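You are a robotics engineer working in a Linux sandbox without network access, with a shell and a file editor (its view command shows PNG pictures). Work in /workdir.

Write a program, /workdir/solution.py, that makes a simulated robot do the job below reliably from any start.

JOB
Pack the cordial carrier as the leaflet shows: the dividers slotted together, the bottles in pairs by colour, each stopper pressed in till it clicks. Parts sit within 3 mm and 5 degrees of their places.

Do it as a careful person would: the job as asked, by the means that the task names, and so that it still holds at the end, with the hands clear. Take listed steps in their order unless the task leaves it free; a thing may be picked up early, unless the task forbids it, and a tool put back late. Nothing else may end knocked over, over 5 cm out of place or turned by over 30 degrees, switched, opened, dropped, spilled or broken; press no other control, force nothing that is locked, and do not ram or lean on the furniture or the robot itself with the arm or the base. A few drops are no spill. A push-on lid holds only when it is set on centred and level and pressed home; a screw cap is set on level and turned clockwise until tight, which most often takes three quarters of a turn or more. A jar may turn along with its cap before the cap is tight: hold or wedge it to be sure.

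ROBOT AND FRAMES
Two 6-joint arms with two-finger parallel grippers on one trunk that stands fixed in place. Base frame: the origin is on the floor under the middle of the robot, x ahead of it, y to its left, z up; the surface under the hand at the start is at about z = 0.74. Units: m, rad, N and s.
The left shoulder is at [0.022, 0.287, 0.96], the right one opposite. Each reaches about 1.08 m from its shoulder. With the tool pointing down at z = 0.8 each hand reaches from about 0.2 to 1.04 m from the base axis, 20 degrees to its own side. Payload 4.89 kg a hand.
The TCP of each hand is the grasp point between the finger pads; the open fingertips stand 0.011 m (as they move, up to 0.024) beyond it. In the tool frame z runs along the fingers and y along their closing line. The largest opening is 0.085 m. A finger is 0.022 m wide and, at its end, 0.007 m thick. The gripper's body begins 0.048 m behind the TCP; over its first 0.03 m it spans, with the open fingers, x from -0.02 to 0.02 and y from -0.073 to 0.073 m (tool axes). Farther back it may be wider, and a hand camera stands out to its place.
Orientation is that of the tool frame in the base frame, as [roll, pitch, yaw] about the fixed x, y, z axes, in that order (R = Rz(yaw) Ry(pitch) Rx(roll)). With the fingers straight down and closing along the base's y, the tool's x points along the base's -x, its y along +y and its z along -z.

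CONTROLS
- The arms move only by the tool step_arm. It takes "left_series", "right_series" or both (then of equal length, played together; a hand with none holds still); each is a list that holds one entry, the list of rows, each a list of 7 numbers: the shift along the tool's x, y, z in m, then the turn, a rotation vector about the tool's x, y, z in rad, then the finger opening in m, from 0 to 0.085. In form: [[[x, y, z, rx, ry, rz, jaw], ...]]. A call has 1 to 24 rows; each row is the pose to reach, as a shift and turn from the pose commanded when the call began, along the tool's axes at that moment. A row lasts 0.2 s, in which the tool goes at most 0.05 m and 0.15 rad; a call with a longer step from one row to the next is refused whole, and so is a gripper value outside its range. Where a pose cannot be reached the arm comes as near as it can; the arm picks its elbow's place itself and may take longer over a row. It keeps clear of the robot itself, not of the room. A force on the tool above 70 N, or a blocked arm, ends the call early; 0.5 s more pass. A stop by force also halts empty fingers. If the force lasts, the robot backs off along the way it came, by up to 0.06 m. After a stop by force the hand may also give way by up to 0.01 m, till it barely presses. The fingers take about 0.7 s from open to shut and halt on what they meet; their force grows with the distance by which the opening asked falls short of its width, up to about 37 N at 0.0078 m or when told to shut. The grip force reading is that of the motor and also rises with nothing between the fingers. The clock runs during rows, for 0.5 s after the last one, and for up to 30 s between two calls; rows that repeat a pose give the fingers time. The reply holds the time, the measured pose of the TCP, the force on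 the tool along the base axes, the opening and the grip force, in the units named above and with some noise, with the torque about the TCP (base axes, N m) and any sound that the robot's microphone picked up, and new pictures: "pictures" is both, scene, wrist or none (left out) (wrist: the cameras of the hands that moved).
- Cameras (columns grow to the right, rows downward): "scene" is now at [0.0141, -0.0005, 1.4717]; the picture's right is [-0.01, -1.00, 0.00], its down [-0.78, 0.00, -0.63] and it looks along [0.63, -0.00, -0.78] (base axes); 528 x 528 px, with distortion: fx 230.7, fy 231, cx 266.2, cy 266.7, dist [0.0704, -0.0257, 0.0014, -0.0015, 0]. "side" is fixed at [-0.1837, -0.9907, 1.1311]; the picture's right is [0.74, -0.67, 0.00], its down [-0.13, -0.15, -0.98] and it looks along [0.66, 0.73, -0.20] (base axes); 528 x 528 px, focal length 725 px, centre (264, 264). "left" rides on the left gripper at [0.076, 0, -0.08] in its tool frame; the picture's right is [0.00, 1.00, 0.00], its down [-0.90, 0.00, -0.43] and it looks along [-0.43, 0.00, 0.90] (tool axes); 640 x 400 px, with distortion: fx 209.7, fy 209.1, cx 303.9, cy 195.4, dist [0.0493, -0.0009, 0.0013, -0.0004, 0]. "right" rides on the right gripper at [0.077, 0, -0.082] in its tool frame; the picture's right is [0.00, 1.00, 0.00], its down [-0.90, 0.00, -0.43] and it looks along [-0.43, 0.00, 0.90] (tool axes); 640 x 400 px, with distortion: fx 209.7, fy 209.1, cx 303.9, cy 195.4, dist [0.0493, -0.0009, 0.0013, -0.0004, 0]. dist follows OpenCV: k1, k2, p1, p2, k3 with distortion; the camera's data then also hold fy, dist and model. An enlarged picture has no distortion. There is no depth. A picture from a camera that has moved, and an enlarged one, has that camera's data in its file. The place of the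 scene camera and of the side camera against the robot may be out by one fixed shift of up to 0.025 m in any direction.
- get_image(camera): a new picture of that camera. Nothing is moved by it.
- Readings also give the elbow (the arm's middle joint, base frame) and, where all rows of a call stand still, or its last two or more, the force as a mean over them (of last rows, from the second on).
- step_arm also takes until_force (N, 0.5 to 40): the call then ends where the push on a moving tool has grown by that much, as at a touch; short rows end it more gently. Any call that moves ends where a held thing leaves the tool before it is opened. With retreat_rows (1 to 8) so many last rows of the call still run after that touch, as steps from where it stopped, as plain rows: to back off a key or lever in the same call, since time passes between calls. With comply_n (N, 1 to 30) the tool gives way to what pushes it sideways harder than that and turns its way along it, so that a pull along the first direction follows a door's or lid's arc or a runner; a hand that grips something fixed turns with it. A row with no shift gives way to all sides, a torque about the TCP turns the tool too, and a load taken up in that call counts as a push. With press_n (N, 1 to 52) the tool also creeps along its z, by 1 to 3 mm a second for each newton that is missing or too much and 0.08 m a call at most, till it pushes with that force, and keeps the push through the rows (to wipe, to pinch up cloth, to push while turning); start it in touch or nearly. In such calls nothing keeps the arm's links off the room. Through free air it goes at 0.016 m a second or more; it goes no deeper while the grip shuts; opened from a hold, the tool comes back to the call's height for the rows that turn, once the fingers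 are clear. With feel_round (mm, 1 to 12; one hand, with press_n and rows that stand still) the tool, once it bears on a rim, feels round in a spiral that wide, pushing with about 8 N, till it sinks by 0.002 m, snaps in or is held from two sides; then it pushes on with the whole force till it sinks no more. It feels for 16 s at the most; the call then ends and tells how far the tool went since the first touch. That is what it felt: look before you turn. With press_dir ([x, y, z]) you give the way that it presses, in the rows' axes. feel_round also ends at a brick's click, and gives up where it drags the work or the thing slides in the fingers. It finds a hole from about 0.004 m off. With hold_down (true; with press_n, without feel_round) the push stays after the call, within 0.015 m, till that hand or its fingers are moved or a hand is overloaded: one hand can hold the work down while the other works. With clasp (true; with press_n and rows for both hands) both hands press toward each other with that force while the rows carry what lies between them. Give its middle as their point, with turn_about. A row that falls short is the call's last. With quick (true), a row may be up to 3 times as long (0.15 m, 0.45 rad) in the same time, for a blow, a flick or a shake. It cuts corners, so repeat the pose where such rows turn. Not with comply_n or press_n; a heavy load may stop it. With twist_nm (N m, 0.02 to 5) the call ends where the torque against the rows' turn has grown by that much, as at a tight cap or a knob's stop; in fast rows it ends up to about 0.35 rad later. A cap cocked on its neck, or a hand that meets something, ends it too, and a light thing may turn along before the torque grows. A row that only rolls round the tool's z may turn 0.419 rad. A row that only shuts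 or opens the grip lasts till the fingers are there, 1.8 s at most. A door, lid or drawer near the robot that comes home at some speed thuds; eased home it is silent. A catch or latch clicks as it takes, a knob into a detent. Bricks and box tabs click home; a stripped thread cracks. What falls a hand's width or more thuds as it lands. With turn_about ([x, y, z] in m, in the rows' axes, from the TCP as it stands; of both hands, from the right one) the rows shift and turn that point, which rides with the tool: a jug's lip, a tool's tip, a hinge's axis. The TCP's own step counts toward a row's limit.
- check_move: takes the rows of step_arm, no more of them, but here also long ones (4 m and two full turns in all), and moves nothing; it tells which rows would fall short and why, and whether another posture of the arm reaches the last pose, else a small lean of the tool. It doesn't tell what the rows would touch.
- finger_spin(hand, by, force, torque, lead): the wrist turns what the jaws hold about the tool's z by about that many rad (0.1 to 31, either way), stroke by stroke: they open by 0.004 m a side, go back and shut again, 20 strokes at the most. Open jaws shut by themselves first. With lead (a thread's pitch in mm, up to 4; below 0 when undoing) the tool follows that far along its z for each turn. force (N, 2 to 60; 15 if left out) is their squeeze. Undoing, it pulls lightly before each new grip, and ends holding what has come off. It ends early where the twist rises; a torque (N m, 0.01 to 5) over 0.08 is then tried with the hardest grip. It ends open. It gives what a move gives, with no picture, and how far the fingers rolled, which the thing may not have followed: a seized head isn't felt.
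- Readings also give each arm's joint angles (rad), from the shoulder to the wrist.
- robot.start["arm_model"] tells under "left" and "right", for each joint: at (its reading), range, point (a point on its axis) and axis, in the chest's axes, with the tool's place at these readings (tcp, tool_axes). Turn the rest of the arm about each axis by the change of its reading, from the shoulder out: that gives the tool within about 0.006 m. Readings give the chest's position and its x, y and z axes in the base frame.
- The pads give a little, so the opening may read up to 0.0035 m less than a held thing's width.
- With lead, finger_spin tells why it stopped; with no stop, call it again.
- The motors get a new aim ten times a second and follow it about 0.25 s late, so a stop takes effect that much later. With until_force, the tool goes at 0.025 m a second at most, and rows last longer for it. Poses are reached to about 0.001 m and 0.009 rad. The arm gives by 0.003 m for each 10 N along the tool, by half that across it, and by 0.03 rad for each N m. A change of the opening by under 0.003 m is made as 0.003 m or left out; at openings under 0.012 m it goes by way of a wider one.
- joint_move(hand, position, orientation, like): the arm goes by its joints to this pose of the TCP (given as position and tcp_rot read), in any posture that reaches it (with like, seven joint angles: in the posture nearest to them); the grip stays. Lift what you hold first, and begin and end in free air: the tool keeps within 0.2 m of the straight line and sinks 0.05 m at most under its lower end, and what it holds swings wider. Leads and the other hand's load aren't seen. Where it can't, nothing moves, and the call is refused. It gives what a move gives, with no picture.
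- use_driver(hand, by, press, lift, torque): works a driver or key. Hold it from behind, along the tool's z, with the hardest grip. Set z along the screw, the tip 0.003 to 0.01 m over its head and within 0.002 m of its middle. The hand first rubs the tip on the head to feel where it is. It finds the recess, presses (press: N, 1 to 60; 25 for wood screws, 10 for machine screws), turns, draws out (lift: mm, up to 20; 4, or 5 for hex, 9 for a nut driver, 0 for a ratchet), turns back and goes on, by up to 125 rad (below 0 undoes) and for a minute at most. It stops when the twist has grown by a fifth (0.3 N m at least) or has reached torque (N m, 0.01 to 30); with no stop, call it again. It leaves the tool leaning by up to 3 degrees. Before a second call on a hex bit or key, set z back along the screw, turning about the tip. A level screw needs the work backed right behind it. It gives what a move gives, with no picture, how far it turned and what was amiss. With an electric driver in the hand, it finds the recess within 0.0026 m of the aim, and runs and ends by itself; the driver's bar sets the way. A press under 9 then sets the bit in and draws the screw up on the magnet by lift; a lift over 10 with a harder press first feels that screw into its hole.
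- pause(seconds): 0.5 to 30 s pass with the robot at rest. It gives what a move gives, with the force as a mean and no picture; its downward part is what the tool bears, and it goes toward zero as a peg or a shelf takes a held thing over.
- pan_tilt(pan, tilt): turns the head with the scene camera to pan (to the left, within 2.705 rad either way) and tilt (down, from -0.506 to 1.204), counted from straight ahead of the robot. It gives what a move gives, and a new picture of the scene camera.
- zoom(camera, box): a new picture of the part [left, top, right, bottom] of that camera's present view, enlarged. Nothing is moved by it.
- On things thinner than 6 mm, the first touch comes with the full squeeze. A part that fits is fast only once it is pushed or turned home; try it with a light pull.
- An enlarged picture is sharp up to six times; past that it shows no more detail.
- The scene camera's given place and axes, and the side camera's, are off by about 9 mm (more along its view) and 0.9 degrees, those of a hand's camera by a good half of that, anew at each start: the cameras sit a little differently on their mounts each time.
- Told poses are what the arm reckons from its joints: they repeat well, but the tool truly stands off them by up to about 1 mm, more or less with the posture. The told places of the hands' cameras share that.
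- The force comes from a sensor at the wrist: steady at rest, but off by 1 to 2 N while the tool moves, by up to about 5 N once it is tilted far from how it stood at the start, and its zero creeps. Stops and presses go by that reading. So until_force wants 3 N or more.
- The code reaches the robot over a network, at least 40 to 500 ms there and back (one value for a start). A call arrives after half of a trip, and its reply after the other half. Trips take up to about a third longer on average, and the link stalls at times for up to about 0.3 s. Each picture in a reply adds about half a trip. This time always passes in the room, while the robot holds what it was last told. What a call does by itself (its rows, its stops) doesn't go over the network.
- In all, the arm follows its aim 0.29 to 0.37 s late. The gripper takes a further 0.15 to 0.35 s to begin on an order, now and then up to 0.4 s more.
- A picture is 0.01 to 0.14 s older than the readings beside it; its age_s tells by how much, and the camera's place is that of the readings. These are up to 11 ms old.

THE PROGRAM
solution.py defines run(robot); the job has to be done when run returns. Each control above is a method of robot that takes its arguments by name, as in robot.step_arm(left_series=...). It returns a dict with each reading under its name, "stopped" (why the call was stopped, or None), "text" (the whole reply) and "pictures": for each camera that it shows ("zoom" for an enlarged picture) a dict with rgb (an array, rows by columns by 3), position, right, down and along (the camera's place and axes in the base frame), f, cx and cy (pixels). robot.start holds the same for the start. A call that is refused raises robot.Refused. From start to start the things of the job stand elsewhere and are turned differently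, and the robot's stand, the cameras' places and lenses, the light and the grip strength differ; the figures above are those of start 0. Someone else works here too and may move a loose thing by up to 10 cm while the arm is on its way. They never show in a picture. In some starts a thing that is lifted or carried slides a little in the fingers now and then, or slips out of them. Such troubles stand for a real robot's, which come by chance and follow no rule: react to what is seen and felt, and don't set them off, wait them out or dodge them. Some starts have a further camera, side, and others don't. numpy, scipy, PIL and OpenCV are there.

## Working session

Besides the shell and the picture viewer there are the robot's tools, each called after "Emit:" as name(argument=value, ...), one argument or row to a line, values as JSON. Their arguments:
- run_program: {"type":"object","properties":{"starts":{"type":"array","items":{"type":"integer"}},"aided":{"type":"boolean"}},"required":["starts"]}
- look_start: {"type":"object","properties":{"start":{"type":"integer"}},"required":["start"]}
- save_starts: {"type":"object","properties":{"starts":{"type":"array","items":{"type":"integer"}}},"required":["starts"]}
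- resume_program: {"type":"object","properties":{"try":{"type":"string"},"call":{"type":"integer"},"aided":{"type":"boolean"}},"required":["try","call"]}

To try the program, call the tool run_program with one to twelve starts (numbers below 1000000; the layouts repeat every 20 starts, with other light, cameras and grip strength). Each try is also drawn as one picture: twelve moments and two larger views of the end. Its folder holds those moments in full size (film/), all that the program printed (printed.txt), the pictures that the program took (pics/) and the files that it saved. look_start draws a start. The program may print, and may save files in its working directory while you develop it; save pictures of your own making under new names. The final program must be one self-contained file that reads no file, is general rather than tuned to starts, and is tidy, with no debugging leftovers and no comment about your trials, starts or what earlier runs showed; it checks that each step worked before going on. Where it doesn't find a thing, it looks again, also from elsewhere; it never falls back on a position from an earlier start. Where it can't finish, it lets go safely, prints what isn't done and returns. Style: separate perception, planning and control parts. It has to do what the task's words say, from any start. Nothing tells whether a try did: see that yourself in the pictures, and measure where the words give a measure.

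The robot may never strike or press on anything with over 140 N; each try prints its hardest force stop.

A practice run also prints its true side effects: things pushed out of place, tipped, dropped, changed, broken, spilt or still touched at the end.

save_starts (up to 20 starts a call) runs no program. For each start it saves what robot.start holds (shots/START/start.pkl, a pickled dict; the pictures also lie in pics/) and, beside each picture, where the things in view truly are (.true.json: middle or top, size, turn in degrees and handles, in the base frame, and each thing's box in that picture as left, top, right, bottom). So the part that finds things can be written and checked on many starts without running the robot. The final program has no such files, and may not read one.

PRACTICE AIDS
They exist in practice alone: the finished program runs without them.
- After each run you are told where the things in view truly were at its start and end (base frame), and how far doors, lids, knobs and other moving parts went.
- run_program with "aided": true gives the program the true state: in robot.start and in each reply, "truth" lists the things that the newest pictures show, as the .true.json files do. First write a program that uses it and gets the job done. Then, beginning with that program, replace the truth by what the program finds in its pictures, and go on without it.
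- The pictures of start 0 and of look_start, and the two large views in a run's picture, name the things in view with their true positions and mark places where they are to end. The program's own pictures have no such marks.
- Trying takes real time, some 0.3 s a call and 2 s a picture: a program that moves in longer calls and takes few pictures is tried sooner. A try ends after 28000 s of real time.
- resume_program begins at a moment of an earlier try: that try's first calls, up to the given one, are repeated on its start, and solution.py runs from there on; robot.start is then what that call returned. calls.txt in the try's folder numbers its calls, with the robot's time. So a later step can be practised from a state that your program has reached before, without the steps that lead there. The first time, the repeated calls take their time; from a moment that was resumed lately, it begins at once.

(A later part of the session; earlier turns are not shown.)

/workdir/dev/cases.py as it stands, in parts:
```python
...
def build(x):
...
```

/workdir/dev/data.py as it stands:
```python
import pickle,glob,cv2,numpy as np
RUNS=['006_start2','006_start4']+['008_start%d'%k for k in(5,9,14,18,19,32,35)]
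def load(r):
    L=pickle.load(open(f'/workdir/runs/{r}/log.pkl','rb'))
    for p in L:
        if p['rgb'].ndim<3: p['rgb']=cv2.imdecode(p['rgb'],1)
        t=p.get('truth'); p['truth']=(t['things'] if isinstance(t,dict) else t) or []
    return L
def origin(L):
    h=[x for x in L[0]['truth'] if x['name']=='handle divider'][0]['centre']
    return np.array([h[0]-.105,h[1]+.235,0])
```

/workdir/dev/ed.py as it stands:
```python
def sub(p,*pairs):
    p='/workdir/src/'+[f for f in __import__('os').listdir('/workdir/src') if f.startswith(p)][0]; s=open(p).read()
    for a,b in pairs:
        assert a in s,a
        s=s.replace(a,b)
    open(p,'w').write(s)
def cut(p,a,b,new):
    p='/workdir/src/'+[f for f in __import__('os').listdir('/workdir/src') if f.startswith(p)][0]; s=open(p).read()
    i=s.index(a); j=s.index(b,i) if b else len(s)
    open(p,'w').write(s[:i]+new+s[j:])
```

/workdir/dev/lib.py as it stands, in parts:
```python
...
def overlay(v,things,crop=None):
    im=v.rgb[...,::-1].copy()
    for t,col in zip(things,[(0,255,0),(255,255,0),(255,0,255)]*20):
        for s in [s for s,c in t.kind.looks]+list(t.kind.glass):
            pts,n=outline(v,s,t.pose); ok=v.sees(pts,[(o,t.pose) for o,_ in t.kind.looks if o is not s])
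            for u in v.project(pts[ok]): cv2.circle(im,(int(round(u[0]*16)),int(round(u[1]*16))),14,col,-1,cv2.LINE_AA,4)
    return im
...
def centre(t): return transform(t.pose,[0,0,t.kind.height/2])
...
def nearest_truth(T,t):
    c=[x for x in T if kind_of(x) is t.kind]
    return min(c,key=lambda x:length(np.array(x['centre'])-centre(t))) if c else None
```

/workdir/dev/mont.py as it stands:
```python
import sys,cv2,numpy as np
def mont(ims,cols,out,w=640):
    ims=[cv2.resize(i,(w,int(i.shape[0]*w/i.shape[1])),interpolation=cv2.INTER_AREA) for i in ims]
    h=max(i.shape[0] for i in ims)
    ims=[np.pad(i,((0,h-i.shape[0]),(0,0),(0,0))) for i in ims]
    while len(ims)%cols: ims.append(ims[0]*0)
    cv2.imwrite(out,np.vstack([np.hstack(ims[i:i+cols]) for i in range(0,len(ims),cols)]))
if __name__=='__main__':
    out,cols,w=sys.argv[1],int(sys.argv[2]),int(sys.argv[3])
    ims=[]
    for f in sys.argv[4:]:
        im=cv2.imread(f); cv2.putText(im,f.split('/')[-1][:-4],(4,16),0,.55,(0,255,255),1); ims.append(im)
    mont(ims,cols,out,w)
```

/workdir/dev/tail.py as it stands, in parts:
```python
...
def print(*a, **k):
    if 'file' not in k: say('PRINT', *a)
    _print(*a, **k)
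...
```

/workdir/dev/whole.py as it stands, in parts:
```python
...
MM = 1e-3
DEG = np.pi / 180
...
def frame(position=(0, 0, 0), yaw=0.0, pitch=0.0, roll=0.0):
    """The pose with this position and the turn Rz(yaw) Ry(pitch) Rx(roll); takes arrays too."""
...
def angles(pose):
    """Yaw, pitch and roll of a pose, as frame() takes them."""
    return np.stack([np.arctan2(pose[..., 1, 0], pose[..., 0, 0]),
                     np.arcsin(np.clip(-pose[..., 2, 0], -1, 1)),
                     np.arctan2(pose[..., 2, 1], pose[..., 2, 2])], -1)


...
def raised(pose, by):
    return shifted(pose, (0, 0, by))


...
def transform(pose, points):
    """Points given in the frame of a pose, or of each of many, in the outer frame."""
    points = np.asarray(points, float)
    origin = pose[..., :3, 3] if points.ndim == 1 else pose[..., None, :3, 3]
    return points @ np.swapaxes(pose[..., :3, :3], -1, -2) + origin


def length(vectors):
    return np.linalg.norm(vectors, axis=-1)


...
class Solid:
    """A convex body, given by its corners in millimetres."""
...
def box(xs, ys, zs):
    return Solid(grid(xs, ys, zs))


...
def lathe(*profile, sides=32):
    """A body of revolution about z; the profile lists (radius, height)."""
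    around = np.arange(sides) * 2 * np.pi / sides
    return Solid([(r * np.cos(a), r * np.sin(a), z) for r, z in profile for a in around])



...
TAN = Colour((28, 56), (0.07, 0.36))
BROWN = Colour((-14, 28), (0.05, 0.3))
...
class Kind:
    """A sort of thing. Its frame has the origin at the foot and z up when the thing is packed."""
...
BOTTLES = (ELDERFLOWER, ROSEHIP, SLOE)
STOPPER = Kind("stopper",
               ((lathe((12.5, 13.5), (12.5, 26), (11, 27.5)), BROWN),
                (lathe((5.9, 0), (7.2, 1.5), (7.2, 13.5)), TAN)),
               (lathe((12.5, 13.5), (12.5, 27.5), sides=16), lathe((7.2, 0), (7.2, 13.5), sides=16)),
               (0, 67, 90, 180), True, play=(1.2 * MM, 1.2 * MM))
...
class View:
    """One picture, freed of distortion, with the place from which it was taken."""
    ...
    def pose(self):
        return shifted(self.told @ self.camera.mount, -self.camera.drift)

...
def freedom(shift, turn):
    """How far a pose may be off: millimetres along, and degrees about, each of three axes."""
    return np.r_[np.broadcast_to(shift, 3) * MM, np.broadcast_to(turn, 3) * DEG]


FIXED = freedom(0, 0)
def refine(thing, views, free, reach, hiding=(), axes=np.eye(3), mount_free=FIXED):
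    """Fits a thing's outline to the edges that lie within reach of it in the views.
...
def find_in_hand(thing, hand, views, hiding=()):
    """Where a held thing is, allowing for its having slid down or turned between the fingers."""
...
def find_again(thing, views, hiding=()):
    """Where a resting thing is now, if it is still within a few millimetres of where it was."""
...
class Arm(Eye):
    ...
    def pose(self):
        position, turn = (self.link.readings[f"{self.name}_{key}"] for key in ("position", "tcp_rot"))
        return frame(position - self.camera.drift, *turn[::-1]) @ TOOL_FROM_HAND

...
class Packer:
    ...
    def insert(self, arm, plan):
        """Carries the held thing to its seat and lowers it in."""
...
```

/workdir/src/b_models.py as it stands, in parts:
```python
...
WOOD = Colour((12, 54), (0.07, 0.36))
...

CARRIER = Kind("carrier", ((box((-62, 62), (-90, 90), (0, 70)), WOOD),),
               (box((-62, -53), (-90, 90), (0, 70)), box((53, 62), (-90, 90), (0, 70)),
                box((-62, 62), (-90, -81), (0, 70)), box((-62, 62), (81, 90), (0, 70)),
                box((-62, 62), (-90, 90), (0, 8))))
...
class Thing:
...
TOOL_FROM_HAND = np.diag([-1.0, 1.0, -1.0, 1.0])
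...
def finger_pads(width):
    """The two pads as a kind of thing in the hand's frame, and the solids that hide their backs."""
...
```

```bash
cd /workdir && cat > /tmp/v8.py <<'P'
import sys; sys.path.insert(0,'/workdir/dev')
from lib import *
from cases import build
M=pickle.load(open('/tmp/mounts.pkl','rb')); O=pickle.load(open('dev/mouths.pkl','rb')); R=[]; ims=[]
for run,side,a,b in O:
    row=[]
    for new in(0,1):
        t,vs,hid=build(a['args']); s,h,vs2,hid2=build(b['args'])
        for v in vs+vs2: v.camera.mount=M[run,side][new]
        if new: t=Thing(t.kind,raised(t.pose,M[run,side][2][2]-(t.pose[2,3]+.027)+(0 if side=='right' else -v.camera.drift[2])))
        m=find_again(t,vs,hid); r=find_in_hand(s,h,vs2,hid2)
        xm=nearest_truth(a['truth'],m); xs=nearest_truth(b['truth'],r)
        top=transform(m.pose,(0,0,.118)); foot=r.pose[:3,3]
        em=(top-np.array(xm['centre'])-(0,0,.059))*1000; es=(centre(r)-xs['centre'])*1000
        Rz=frame(yaw=angles(h)[0])[:3,:3]; row+=list((em@Rz))+list((es@Rz))+[m.score,r.score]
    R.append(row+[angles(h)[1]/DEG])
    if len(sys.argv)>1: print(run[4:],side[0],a['n'],np.array(row[8:]),int(angles(h)[1]/DEG),xm['tilt'],xs['tilt'])
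    ims+= [overlay(vs[0],[m]),overlay(vs2[0],[r])]
R=np.array(R)
for k in(0,8):
    d=R[:,k:k+3]-R[:,k+3:k+6]
    print('mouth',R[:,k:k+3].mean(0),R[:,k:k+3].std(0),'stopper',R[:,k+3:k+6].mean(0),R[:,k+3:k+6].std(0),'diff',d.mean(0),d.std(0),'>1.3:',(length(d[:,:2])>1.3).sum(),len(d),R[:,k+6:k+8].mean(0))
pickle.dump(ims,open('/tmp/ims.pkl','wb'))
P
OMP_NUM_THREADS=1 timeout 550 python /tmp/v8.py v
```

```text
start0 r 367 [-0.16 -0.86 -1.32  1.52 -1.1  -2.35  0.66  0.82] 0 0 1
start0 r 375 [-0.44 -0.71 -1.32  1.28 -0.89 -2.74  0.67  0.8 ] 0 0 1
start0 r 383 [-0.05 -0.84 -1.3   1.83 -0.88 -2.59  0.68  0.8 ] 0 0 1
start0 r 421 [ 0.65 -0.51 -1.36  1.15 -0.85 -2.    0.63  0.82] 0 0 0
start0 r 484 [ 0.37 -0.59 -1.39  1.49 -0.35 -2.76  0.66  0.8 ] 0 0 1
start0 r 524 [-0.21 -0.44 -1.34  1.54 -0.73 -2.44  0.69  0.79] 0 0 1
start0 r 556 [-0.12 -0.68 -1.33  1.8  -0.9  -2.89  0.66  0.76] 0 0 1
start0 r 588 [-0.02 -0.62 -1.29  1.36 -1.23 -2.23  0.65  0.74] 0 0 1
start12 r 414 [-0.79  0.63 -0.77  1.09  0.76 -1.48  0.6   0.66] 0 0 1
start12 r 450 [-0.81  0.25 -0.87  1.15  0.32 -1.97  0.61  0.76] 0 0 1
start12 r 456 [-0.58  0.41 -0.8   0.89  0.36 -1.84  0.56  0.75] 0 0 0
start12 r 495 [-0.48  0.49 -0.83  1.18  0.24 -2.1   0.55  0.8 ] -1 0 0
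start12 r 501 [ 0.28  0.55 -0.58  1.22  0.6  -1.78  0.52  0.81] -1 0 1
start12 r 536 [-1.01  0.53 -0.84  0.6   0.07 -1.72  0.62  0.77] 0 0 0
start12 r 574 [-1.38  0.82 -0.84  0.53  0.95 -1.27  0.62  0.76] 0 0 1
start12 r 611 [-0.5   0.65 -0.89  0.89  0.51 -2.02  0.57  0.84] -1 0 1
start18 r 419 [-0.68 -0.13 -1.26  0.68 -0.37 -1.9   0.66  0.83] 0 0 0
start18 r 424 [-0.69  0.02 -1.18  0.52 -0.16 -2.61  0.66  0.83] 0 0 0
start18 r 432 [-0.97  0.13 -1.24  0.05  0.22 -2.79  0.65  0.84] 0 0 0
start18 r 469 [-0.52 -0.63 -1.32  1.27  0.42 -2.01  0.66  0.78] 0 0 1
start18 r 476 [-0.32 -0.63 -1.33  1.12 -0.07 -2.15  0.66  0.81] 0 0 1
start18 r 481 [-0.32 -0.82 -1.28  0.66 -0.57 -2.54  0.65  0.71] 0 0 1
start18 r 486 [-0.26 -0.74 -1.27  1.41  0.2  -2.19  0.66  0.73] 0 0 0
start18 r 522 [-0.74 -0.89 -1.29  0.97  0.14 -1.87  0.66  0.85] 0 0 0
start18 r 562 [ 0.17 -0.63 -1.21  1.43 -0.31 -2.89  0.63  0.7 ] 4 0 4
start18 r 598 [ 0.45  0.69 -1.21 -0.25  1.72 -2.21  0.66  0.65] 49 0 1
start18 r 634 [-0.87  0.34 -1.31  1.22  0.7  -1.08  0.57  0.49] -50 0 2
start19 r 411 [ 0.46  0.18 -0.66  1.44  0.16 -1.19  0.56  0.75] -11 0 1
start2 r 685 [0.39 0.23 0.84 1.45 0.02 0.03 0.69 0.78] 0 0 1
start2 r 717 [ 0.3   1.09  0.71  0.8   0.25 -0.94  0.67  0.78] 0 0 0
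start2 r 725 [ 0.38  1.03  0.74  0.6   0.25 -0.14  0.68  0.8 ] 0 0 3
start2 r 731 [ 0.83  0.81  0.77  1.    0.09 -0.6   0.6   0.81] -3 0 1
start2 r 766 [-0.08  0.43  0.82  0.83  0.17  0.28  0.64  0.73] 0 0 1
start2 l 833 [ 2.11  1.37 -1.22  2.13  1.81  0.1   0.59  0.67] -49 0 2
start2 l 904 [ 2.86  1.6  -0.9   2.58  1.4  -0.02  0.58  0.64] -49 0 2
start2 l 974 [ 2.45  1.53 -1.06  1.67  2.29  0.08  0.62  0.63] -50 0 3
start4 r 401 [-0.3  -0.51 -0.59  2.13 -1.03 -0.94  0.6   0.81] 0 0 1
start4 r 436 [-0.33 -1.03 -0.62  1.84 -0.58 -0.95  0.55  0.83] 0 0 1
start4 r 472 [ 1.2  -0.22 -0.5   1.87 -0.65 -1.13  0.57  0.82] -7 0 7
start4 r 508 [ 0.18 -0.72 -0.49  1.68 -0.35 -0.93  0.62  0.75] 0 0 1
start4 r 545 [ 0.52 -0.8  -0.55  1.37 -0.21 -1.49  0.62  0.69] 0 0 2
start4 r 624 [-0.76 -0.6  -0.53  1.72 -1.06 -1.31  0.65  0.82] -1 0 1
start4 r 630 [-0.57 -0.42 -0.51  2.08 -1.03 -1.41  0.63  0.81] -1 0 1
start4 r 635 [-0.72 -0.32 -0.57  1.81 -0.91 -1.75  0.63  0.81] 0 0 0
start5 r 696 [-0.38 -1.1  -1.35  1.62 -0.71 -2.01  0.67  0.73] 0 0 1
start5 r 730 [ 0.78 -1.55 -1.38  2.44 -0.71 -2.31  0.69  0.79] 0 0 1
start5 r 767 [-0.19 -1.69 -1.36  1.41 -1.21 -2.07  0.66  0.83] 0 0 0
start9 r 384 [ 0.3  -0.89 -0.1   1.47 -0.58 -1.05  0.57  0.75] -10 0 1
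mouth [-0.04 -0.08 -1.32] [0.86 0.91 0.81] stopper [ 1.41  0.04 -2.16] [0.74 0.99 1.13] diff [-1.45 -0.12  0.84] [0.66 0.41 0.58] >1.3: 33 48 [0.62 0.74]
mouth [-0.01 -0.12 -0.82] [0.84 0.79 0.63] stopper [ 1.3  -0.08 -1.63] [0.56 0.81 0.86] diff [-1.32 -0.04  0.81] [0.77 0.5  0.63] >1.3: 28 48 [0.63 0.77]
```

```bash
cd /workdir && python - <<'P'
import pickle,sys; sys.path.insert(0,'dev')
from mont import mont
ims=pickle.load(open('/tmp/ims.pkl','rb')); mont([ims[i] for i in(0,1,18,19,66,67)],2,'/tmp/a.png',800)
O=pickle.load(open('dev/mouths.pkl','rb')); print([x for x in O[0][3]['truth'] if 'cork' in x['name'] or 'elder' in x['name']][:3])
P
```

```text
[{'name': 'elderflower gift bottle', 'centre': [0.642, 0.011, 0.818], 'size': [0.046, 0.046, 0.118], 'yaw': -17.0, 'tilt': 0, 'foot_top_z': [0.759, 0.877]}, {'name': 'elderflower gift bottle', 'centre': [0.698, 0.011, 0.818], 'size': [0.046, 0.046, 0.118], 'yaw': -90.0, 'tilt': 0, 'foot_top_z': [0.759, 0.877]}, {'name': 'cork stopper', 'centre': [0.513, -0.39, 0.754], 'size': [0.025, 0.025, 0.028], 'yaw': 98.0, 'tilt': 0, 'foot_top_z': [0.74, 0.767]}]
```

View /tmp/a.png

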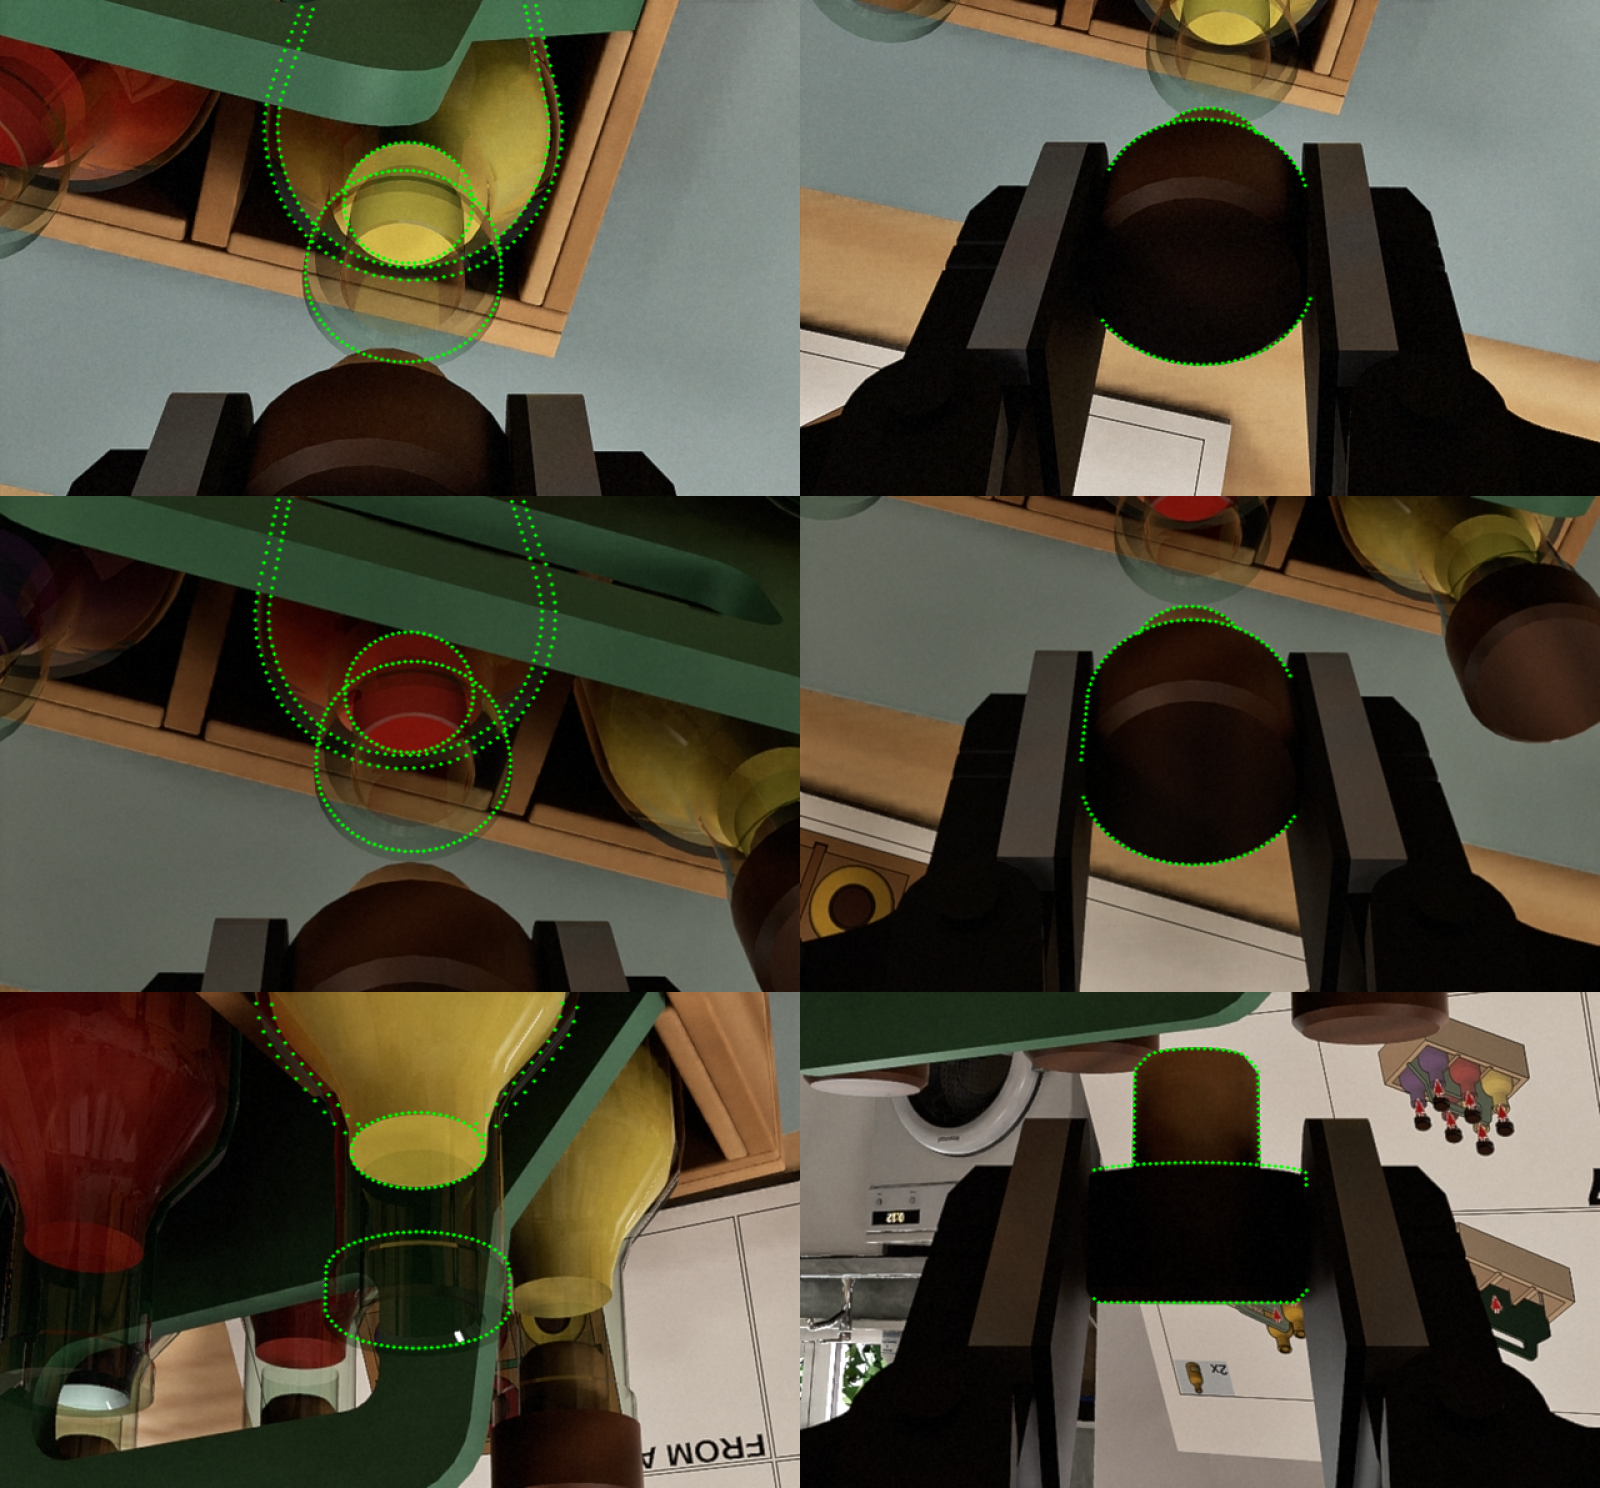

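```bash
cd /workdir && cat > /tmp/v9.py <<'P'
import sys; sys.path.insert(0,'/workdir/dev')
from lib import *
from cases import build
import whole as W
M=pickle.load(open('/tmp/mounts.pkl','rb')); O=pickle.load(open('dev/mouths.pkl','rb')); CS=[]
for run,side,a,b in O:
    t,vs,hid=build(a['args']); s,h,vs2,hid2=build(b['args'])
    for v in vs+vs2: v.camera.mount=M[run,side][1]
    t=Thing(t.kind,raised(t.pose,M[run,side][2][2]-(t.pose[2,3]+.027)+(0 if side=='right' else -v.camera.drift[2])))
    m=find_again(t,vs,hid); r=find_in_hand(s,h,vs2,hid2)
    CS.append((m,vs,hid,r,vs2,h,np.array(nearest_truth(a['truth'],m)['centre']),np.array(nearest_truth(b['truth'],r)['centre'])))
def stopper(r=12.5,b=13.5,c=26,rt=11,top=27.5,p=7.2,pc=1.5,pr=5.9):
    return Kind('stopper',((lathe((r,b),(r,c),(rt,top)),BROWN),(lathe((pr,0),(p,pc),(p,b)),TAN)),STOPPER.bulk,STOPPER.rests,True)
def bot(k,lr=11.8,lb=112,lc=117,lt=11,top=118,cz=95,cr=8.7,body=1):
    col=k.looks[0][1]
    return Kind(k.name,(k.looks[0],(lathe((cr,cz-1),(cr,cz)),col)),k.bulk,k.rests,True,(k.glass[0],lathe((lr,lb),(lr,lc),(lt,top))))
def evs(**p):
    K=stopper(**p); E=[]
    for m,vs,hid,r,vs2,h,xm,xs in CS:
        q=Thing(K,r.pose)
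        for _ in range(2): q=refine(q,vs2,freedom((.7,.7,1.5),(.5,1.5,.7)),1.2*MM,axes=h[:3,:3])
        E.append(np.r_[(centre(q)-xs)@frame(yaw=angles(h)[0])[:3,:3]*1000,q.score*100])
    return np.array(E)
def evm(**p):
    E=[]; K={k:bot(k,**p) for k in BOTTLES}
    for m,vs,hid,r,vs2,h,xm,xs in CS:
        q=refine(Thing(K[m.kind],m.pose),vs,freedom((2,2,.4),0),1.5*MM,hid)
        E.append(np.r_[(centre(q)-xm)@frame(yaw=angles(h)[0])[:3,:3]*1000,q.score*100])
    return np.array(E)
steep=np.array([angles(c[5])[1]<-.5 for c in CS])
def show(f,**p): E=f(**p); print(p,E[~steep].mean(0),E[~steep].std(0)[:3],'steep',E[steep].mean(0),flush=True)
if __name__=='__main__':
    show(evs)
    for p in(dict(r=12.3,rt=10.8),dict(b=14),dict(b=13),dict(c=25.5),dict(rt=10.5),dict(p=7,pr=5.7),dict(pr=5.4),dict(pc=2)): show(evs,**p)
    show(evm)
    for p in(dict(lr=12.1),dict(lb=113),dict(lb=114),dict(lt=11.6),dict(cz=94),dict(cz=96),dict(cr=9),dict(cr=8.4),dict(top=118.7,lc=117.7)): show(evm,**p)
P
OMP_NUM_THREADS=1 timeout 570 python /tmp/v9.py
```

```text
{} [ 1.26 -0.22 -1.77 78.53] [0.6  0.65 0.78] steep [ 2.57  1.57 -0.31 60.95]
{'r': 12.3, 'rt': 10.8} [ 0.59 -0.22 -0.79 75.24] [0.56 0.63 0.77] steep [ 2.55  1.57 -0.31 57.31]
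{'b': 14} [ 0.84 -0.22 -1.32 77.99] [0.58 0.64 0.79] steep [ 2.47  1.57 -0.33 62.54]
{'b': 13} [ 1.69 -0.23 -2.23 78.41] [0.63 0.66 0.77] steep [ 2.22  1.55 -0.27 53.89]
{'c': 25.5} [ 0.93 -0.22 -1.16 77.11] [0.58 0.64 0.74] steep [ 2.6   1.57 -0.32 60.84]
{'rt': 10.5} [ 1.24 -0.23 -1.74 78.38] [0.6  0.65 0.81] steep [ 2.41  1.57 -0.28 61.43]
{'p': 7, 'pr': 5.7} [ 1.08 -0.22 -1.62 78.69] [0.59 0.65 0.79] steep [ 2.22  1.62 -0.34 57.46]
{'pr': 5.4} [ 1.26 -0.22 -1.77 78.53] [0.6  0.65 0.78] steep [ 2.33  1.57 -0.43 60.76]
{'pc': 2} [ 1.03 -0.22 -1.57 78.61] [0.59 0.64 0.79] steep [ 2.53  1.57 -0.34 60.93]
{} [-0.18 -0.25 -0.8  63.3 ] [0.56 0.69 0.66] steep [ 1.9   1.21 -1.26 59.17]
{'lr': 12.1} [-0.16 -0.26 -0.8  63.53] [0.58 0.66 0.67] steep [ 2.03  1.26 -1.34 58.92]
{'lb': 113} [-0.16 -0.24 -0.82 65.73] [0.5  0.69 0.67] steep [ 1.94  1.21 -1.25 65.63]
{'lb': 114} [-0.26 -0.24 -0.81 67.93] [0.54 0.69 0.65] steep [ 1.62  1.17 -1.33 64.02]
{'lt': 11.6} [-0.18 -0.25 -0.79 63.65] [0.52 0.69 0.67] steep [ 1.9   1.2  -1.18 57.79]
{'cz': 94} [ 0.08 -0.25 -0.79 58.8 ] [0.56 0.69 0.71] steep [ 3.05  1.2  -0.86 65.66]
{'cz': 96} [-0.38 -0.24 -0.72 67.19] [0.59 0.69 0.63] steep [ 0.39  1.15 -1.2  60.36]
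{'cr': 9} [-0.14 -0.25 -0.87 64.39] [0.55 0.68 0.68] steep [ 2.07  1.22 -1.2  54.93]
{'cr': 8.4} [-0.27 -0.24 -0.74 60.91] [0.64 0.7  0.64] steep [ 1.68  1.19 -1.16 60.15]
{'top': 118.7, 'lc': 117.7} [-0.17 -0.26 -0.77 63.77] [0.52 0.68 0.67] steep [ 1.69  1.15 -1.02 60.6 ]
```

```bash
cd /workdir && cat > /tmp/v10.py <<'P'
import sys; sys.path.insert(0,'/tmp')
from v9 import *
which=sys.argv[1]
f,p,steps=(evs,dict(r=12.5,b=14,c=26,rt=11,p=7.2,pc=1.5),dict(r=.1,b=.25,c=.25,rt=.3,p=.1,pc=.4)) if which=='s' else (evm,dict(lr=11.9,lb=114,lc=117,lt=11.2,cz=95.5,cr=8.8),dict(lr=.2,lb=.5,lc=.4,lt=.3,cz=.4,cr=.15))
def J(p):
    E=f(**p); m=E[~steep].mean(0); return E[:,3].mean()-4*((m[0]-.2)**2+(m[2]+.7)**2)
best=J(p); t0=time.time()
for it in range(4):
    for k in p:
        for s in(1,-1):
            while time.time()-t0<500:
                q={**p,k:round(p[k]+s*steps[k],2)}; j=J(q)
                if j>best+.02: p,best=q,j
                else: break
    show(f,**p)
P
OMP_NUM_THREADS=1 timeout 570 python /tmp/v10.py s > /tmp/s.log & OMP_NUM_THREADS=1 timeout 570 python /tmp/v10.py m; wait; cat /tmp/s.log
```

```text
{'lr': 11.9, 'lb': 114.5, 'lc': 119.4, 'lt': 11.2, 'cz': 95.9, 'cr': 8.8} [-0.45 -0.24 -0.77 80.75] [0.5  0.64 0.64] steep [ 0.31  1.22 -1.33 74.84]
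{'lr': 11.9, 'lb': 114.5, 'lc': 119.4, 'lt': 11.2, 'cz': 95.9, 'cr': 8.8} [-0.45 -0.24 -0.77 80.75] [0.5  0.64 0.64] steep [ 0.31  1.22 -1.33 74.84]
{'lr': 11.9, 'lb': 114.5, 'lc': 119.4, 'lt': 11.2, 'cz': 95.9, 'cr': 8.8} [-0.45 -0.24 -0.77 80.75] [0.5  0.64 0.64] steep [ 0.31  1.22 -1.33 74.84]
{'lr': 11.9, 'lb': 114.5, 'lc': 119.4, 'lt': 11.2, 'cz': 95.9, 'cr': 8.8} [-0.45 -0.24 -0.77 80.75] [0.5  0.64 0.64] steep [ 0.31  1.22 -1.33 74.84]
{'r': 12.4, 'b': 14, 'c': 26, 'rt': 10.7, 'p': 6.9, 'pc': 1.5} [ 0.23 -0.21 -0.58 77.51] [0.58 0.62 0.82] steep [ 2.09  1.65 -0.31 56.33]
{'r': 12.4, 'b': 14, 'c': 26, 'rt': 10.7, 'p': 6.9, 'pc': 1.5} [ 0.23 -0.21 -0.58 77.51] [0.58 0.62 0.82] steep [ 2.09  1.65 -0.31 56.33]
{'r': 12.4, 'b': 14, 'c': 26, 'rt': 10.7, 'p': 6.9, 'pc': 1.5} [ 0.23 -0.21 -0.58 77.51] [0.58 0.62 0.82] steep [ 2.09  1.65 -0.31 56.33]
{'r': 12.4, 'b': 14, 'c': 26, 'rt': 10.7, 'p': 6.9, 'pc': 1.5} [ 0.23 -0.21 -0.58 77.51] [0.58 0.62 0.82] steep [ 2.09  1.65 -0.31 56.33]
```

```bash
cd /workdir && cat > /tmp/v11.py <<'P'
import sys; sys.path.insert(0,'/workdir/dev')
from lib import *
from cases import build
D=pickle.load(open('dev/calset.pkl','rb')); M=pickle.load(open('/tmp/mounts.pkl','rb')); S=[]
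for (run,side),d in list(D.items())[2:12]:
    car,views,free,reach=build(d['cal']['args']); cam=views[0].camera
    for v in views: v.camera=cam
    rd=d['rd']; H=frame(rd[side+'_position'],*rd[side+'_tcp_rot'][::-1])@TOOL_FROM_HAND; w=rd[side+'_width']
    v=View({**d['pic'],'rgb':cv2.imdecode(d['pic']['rgb'],1)},cam); K,backs=finger_pads(w)
    c=M[run,side][2]; S.append((frame(c-(0,0,.035)),views,cam,M[run,side][1],Thing(K,H),v,[(b,H) for b in backs],np.r_[np.round((c[:2]-(.02,.005))/.05)*.05+(.02,.005),.751]))
def ev(x=62,y=90,h=70,b=0,z0=0):
    sol=Solid([(sx*(x-bx),sy*(y-by),z) for sx in(-1,1) for sy in(-1,1) for bx,by,z in((0,0,z0),(0,0,h-b),(b,b,h))])
    K=Kind('c',((sol,WOOD),),CARRIER.bulk); E=[]
    for pose,views,cam,m,pads,v,hid,true in S:
        cam.mount=m; car=Thing(K,pose)
        for it in range(2):
            refine(pads,[v],FIXED,1.5*MM,hid,mount_free=freedom(3,0)); car=refine(car,views,freedom((10,10,2),(0,0,2)),2*MM,mount_free=freedom(0,.5))
        E.append(np.r_[(car.pose[:3,3]-true)*1000,car.score*100])
    print((x,y,h,b,z0),np.mean(E,0),np.std(E,0),flush=True)
for p in eval(sys.argv[1]): ev(**p)
P
OMP_NUM_THREADS=1 timeout 570 python /tmp/v11.py "[{},dict(b=1),dict(x=61.7,y=89.7),dict(h=69.3),dict(z0=.7),dict(x=61.7,y=89.7,h=69.5),dict(b=.6),dict(y=89.6),dict(x=61.6)]"
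```

```text
(62, 90, 70, 0, 0) [ 0.12 -0.13 -0.63 91.51] [0.46 0.91 0.64 1.81]
(62, 90, 70, 1, 0) [ 0.12 -0.13  0.35 91.71] [0.45 0.91 0.65 1.89]
(61.7, 89.7, 70, 0, 0) [ 0.13 -0.13  0.17 91.98] [0.45 0.88 0.67 1.9 ]
(62, 90, 69.3, 0, 0) [ 0.12 -0.13  0.06 91.69] [0.46 0.91 0.64 1.88]
(62, 90, 70, 0, 0.7) [ 0.12 -0.13 -0.65 91.7 ] [0.46 0.91 0.64 1.89]
(61.7, 89.7, 69.5, 0, 0) [ 0.13 -0.13  0.66 91.91] [0.45 0.88 0.67 1.89]
(62, 90, 70, 0.6, 0) [ 0.12 -0.13 -0.04 91.68] [0.46 0.91 0.64 1.9 ]
(62, 89.6, 70, 0, 0) [ 0.16 -0.14 -0.09 89.18] [0.45 0.91 0.64 1.77]
(61.6, 90, 70, 0, 0) [ 0.09 -0.13 -0.09 89.99] [0.45 0.89 0.67 2.09]
```

```bash
cd /workdir && python - <<'P'
import sys; sys.path.insert(0,'/workdir/dev')
from ed import *
sub('b',("((box((-62, 62), (-90, 90), (0, 70)), WOOD),)","((box((-61.75, 61.75), (-89.75, 89.75), (0, 70)), WOOD),)"))
P
export OMP_NUM_THREADS=1; timeout 200 python /tmp/v6.py
sed -i 's/(m\[0\]-.2)\*\*2+(m\[2\]+.7)\*\*2/(m[0]-.15)**2+(m[2]+.1)**2/; s/range(4)/range(2)/; s/t0<500/t0<300/; s/lb=114,lc=117,lt=11.2,cz=95.5/lb=113.5,lc=117.8,lt=11.2,cz=95/; s/r=12.5,b=14,c=26,rt=11,p=7.2/r=12.4,b=14,c=26,rt=10.8,p=7.1/' /tmp/v10.py
timeout 400 python /tmp/v10.py s > /tmp/s.log & timeout 400 python /tmp/v10.py m; wait; cat /tmp/s.log
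```

```text
[ 0.21 -0.5  -1.06  0.21 -0.55 -0.01  0.  ] [0.59 0.98 0.71 0.6  1.01 0.68 0.  ]
[ 0.21 -0.14  0.1   0.2  -0.13  0.07  1.  ] [0.3  0.83 0.43 0.31 0.88 0.44 0.  ]
[ 0.08  0.2  -0.57]
{'lr': 12.1, 'lb': 114.5, 'lc': 118.6, 'lt': 11.2, 'cz': 95.8, 'cr': 8.8} [-0.52 -0.25 -0.33 78.61] [0.49 0.64 0.7 ] steep [-0.42  1.15 -0.54 64.69]
{'lr': 12.1, 'lb': 115.0, 'lc': 119.0, 'lt': 11.2, 'cz': 95.8, 'cr': 8.8} [-0.57 -0.24 -0.36 79.43] [0.5  0.64 0.69] steep [-0.4   1.17 -0.57 62.08]
{'r': 12.3, 'b': 14, 'c': 26, 'rt': 10.8, 'p': 7.1, 'pc': 1.9} [-0.08 -0.23 -0.12 75.86] [0.57 0.61 0.8 ] steep [ 2.13  1.57 -0.3  59.17]
{'r': 12.4, 'b': 14.25, 'c': 26, 'rt': 10.8, 'p': 7.1, 'pc': 1.9} [ 0.05 -0.24 -0.38 77.02] [0.57 0.61 0.82] steep [ 2.42  1.55 -0.38 58.55]
```

```bash
cd /workdir && cat > /tmp/v12.py <<'P'
import sys; sys.path.insert(0,'/tmp')
import v9
from v9 import *
def bot(k,lr=12,lb=113.5,lc=117.9,cz=95,cr=8.8,g=0,c=0,use=3):
    col=k.looks[0][1]
    body=lathe((21,3.5),(21,67+c),(19.7,73.5+c),(10.7,86+c)); gl=lathe((21,0),(23,2.5),(23,67.5+g),(21.7,74+g),(12.5,87+g))
    return Kind(k.name,((body,col),(lathe((cr,cz-1),(cr,cz)),col)),k.bulk,k.rests,True,(gl,lathe((lr,lb),(lr,lc),(lr-.1,118))))
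v9.bot=bot
for p in eval(sys.argv[1]): show(evm,**p)
P
OMP_NUM_THREADS=1 timeout 570 python /tmp/v12.py "[{},dict(g=-1,c=-1),dict(g=-2,c=-2),dict(g=-1),dict(c=-1),dict(g=1),dict(c=1),dict(cz=94.4,g=-1,c=-1),dict(lb=113,g=-1,c=-1),dict(lb=114,g=-1,c=-1),dict(lb=113,cz=94.4,g=-2,c=-2)]"
```

```text
{} [-0.27 -0.25 -0.23 71.98] [0.46 0.63 0.72] steep [ 0.71  1.24 -0.38 64.51]
{'g': -1, 'c': -1} [-0.23 -0.25 -0.07 79.46] [0.48 0.63 0.66] steep [ 0.52  1.21 -0.28 70.04]
{'g': -2, 'c': -2} [-0.1  -0.26  0.06 73.9 ] [0.48 0.62 0.63] steep [ 0.59  1.31 -0.23 63.95]
{'g': -1} [-0.25 -0.25 -0.13 77.5 ] [0.47 0.64 0.68] steep [ 0.65  1.2  -0.32 69.78]
{'c': -1} [-0.22 -0.25 -0.12 73.1 ] [0.46 0.61 0.69] steep [ 0.56  1.26 -0.33 64.22]
{'g': 1} [-0.23 -0.25 -0.14 67.3 ] [0.46 0.61 0.7 ] steep [ 0.73  1.24 -0.34 62.94]
{'c': 1} [-0.25 -0.25 -0.23 67.89] [0.45 0.62 0.72] steep [ 0.58  1.26 -0.39 62.16]
{'cz': 94.4, 'g': -1, 'c': -1} [-0.1  -0.25 -0.11 78.5 ] [0.47 0.63 0.65] steep [ 0.97  1.23 -0.29 67.45]
{'lb': 113, 'g': -1, 'c': -1} [-0.18 -0.25 -0.11 78.16] [0.47 0.63 0.67] steep [ 0.73  1.21 -0.23 70.79]
{'lb': 114, 'g': -1, 'c': -1} [-0.27 -0.25 -0.04 79.7 ] [0.49 0.64 0.65] steep [ 0.48  1.19 -0.34 63.85]
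{'lb': 113, 'cz': 94.4, 'g': -2, 'c': -2} [ 0.05 -0.26  0.02 77.43] [0.47 0.63 0.62] steep [ 1.52  1.26 -0.34 73.72]
```

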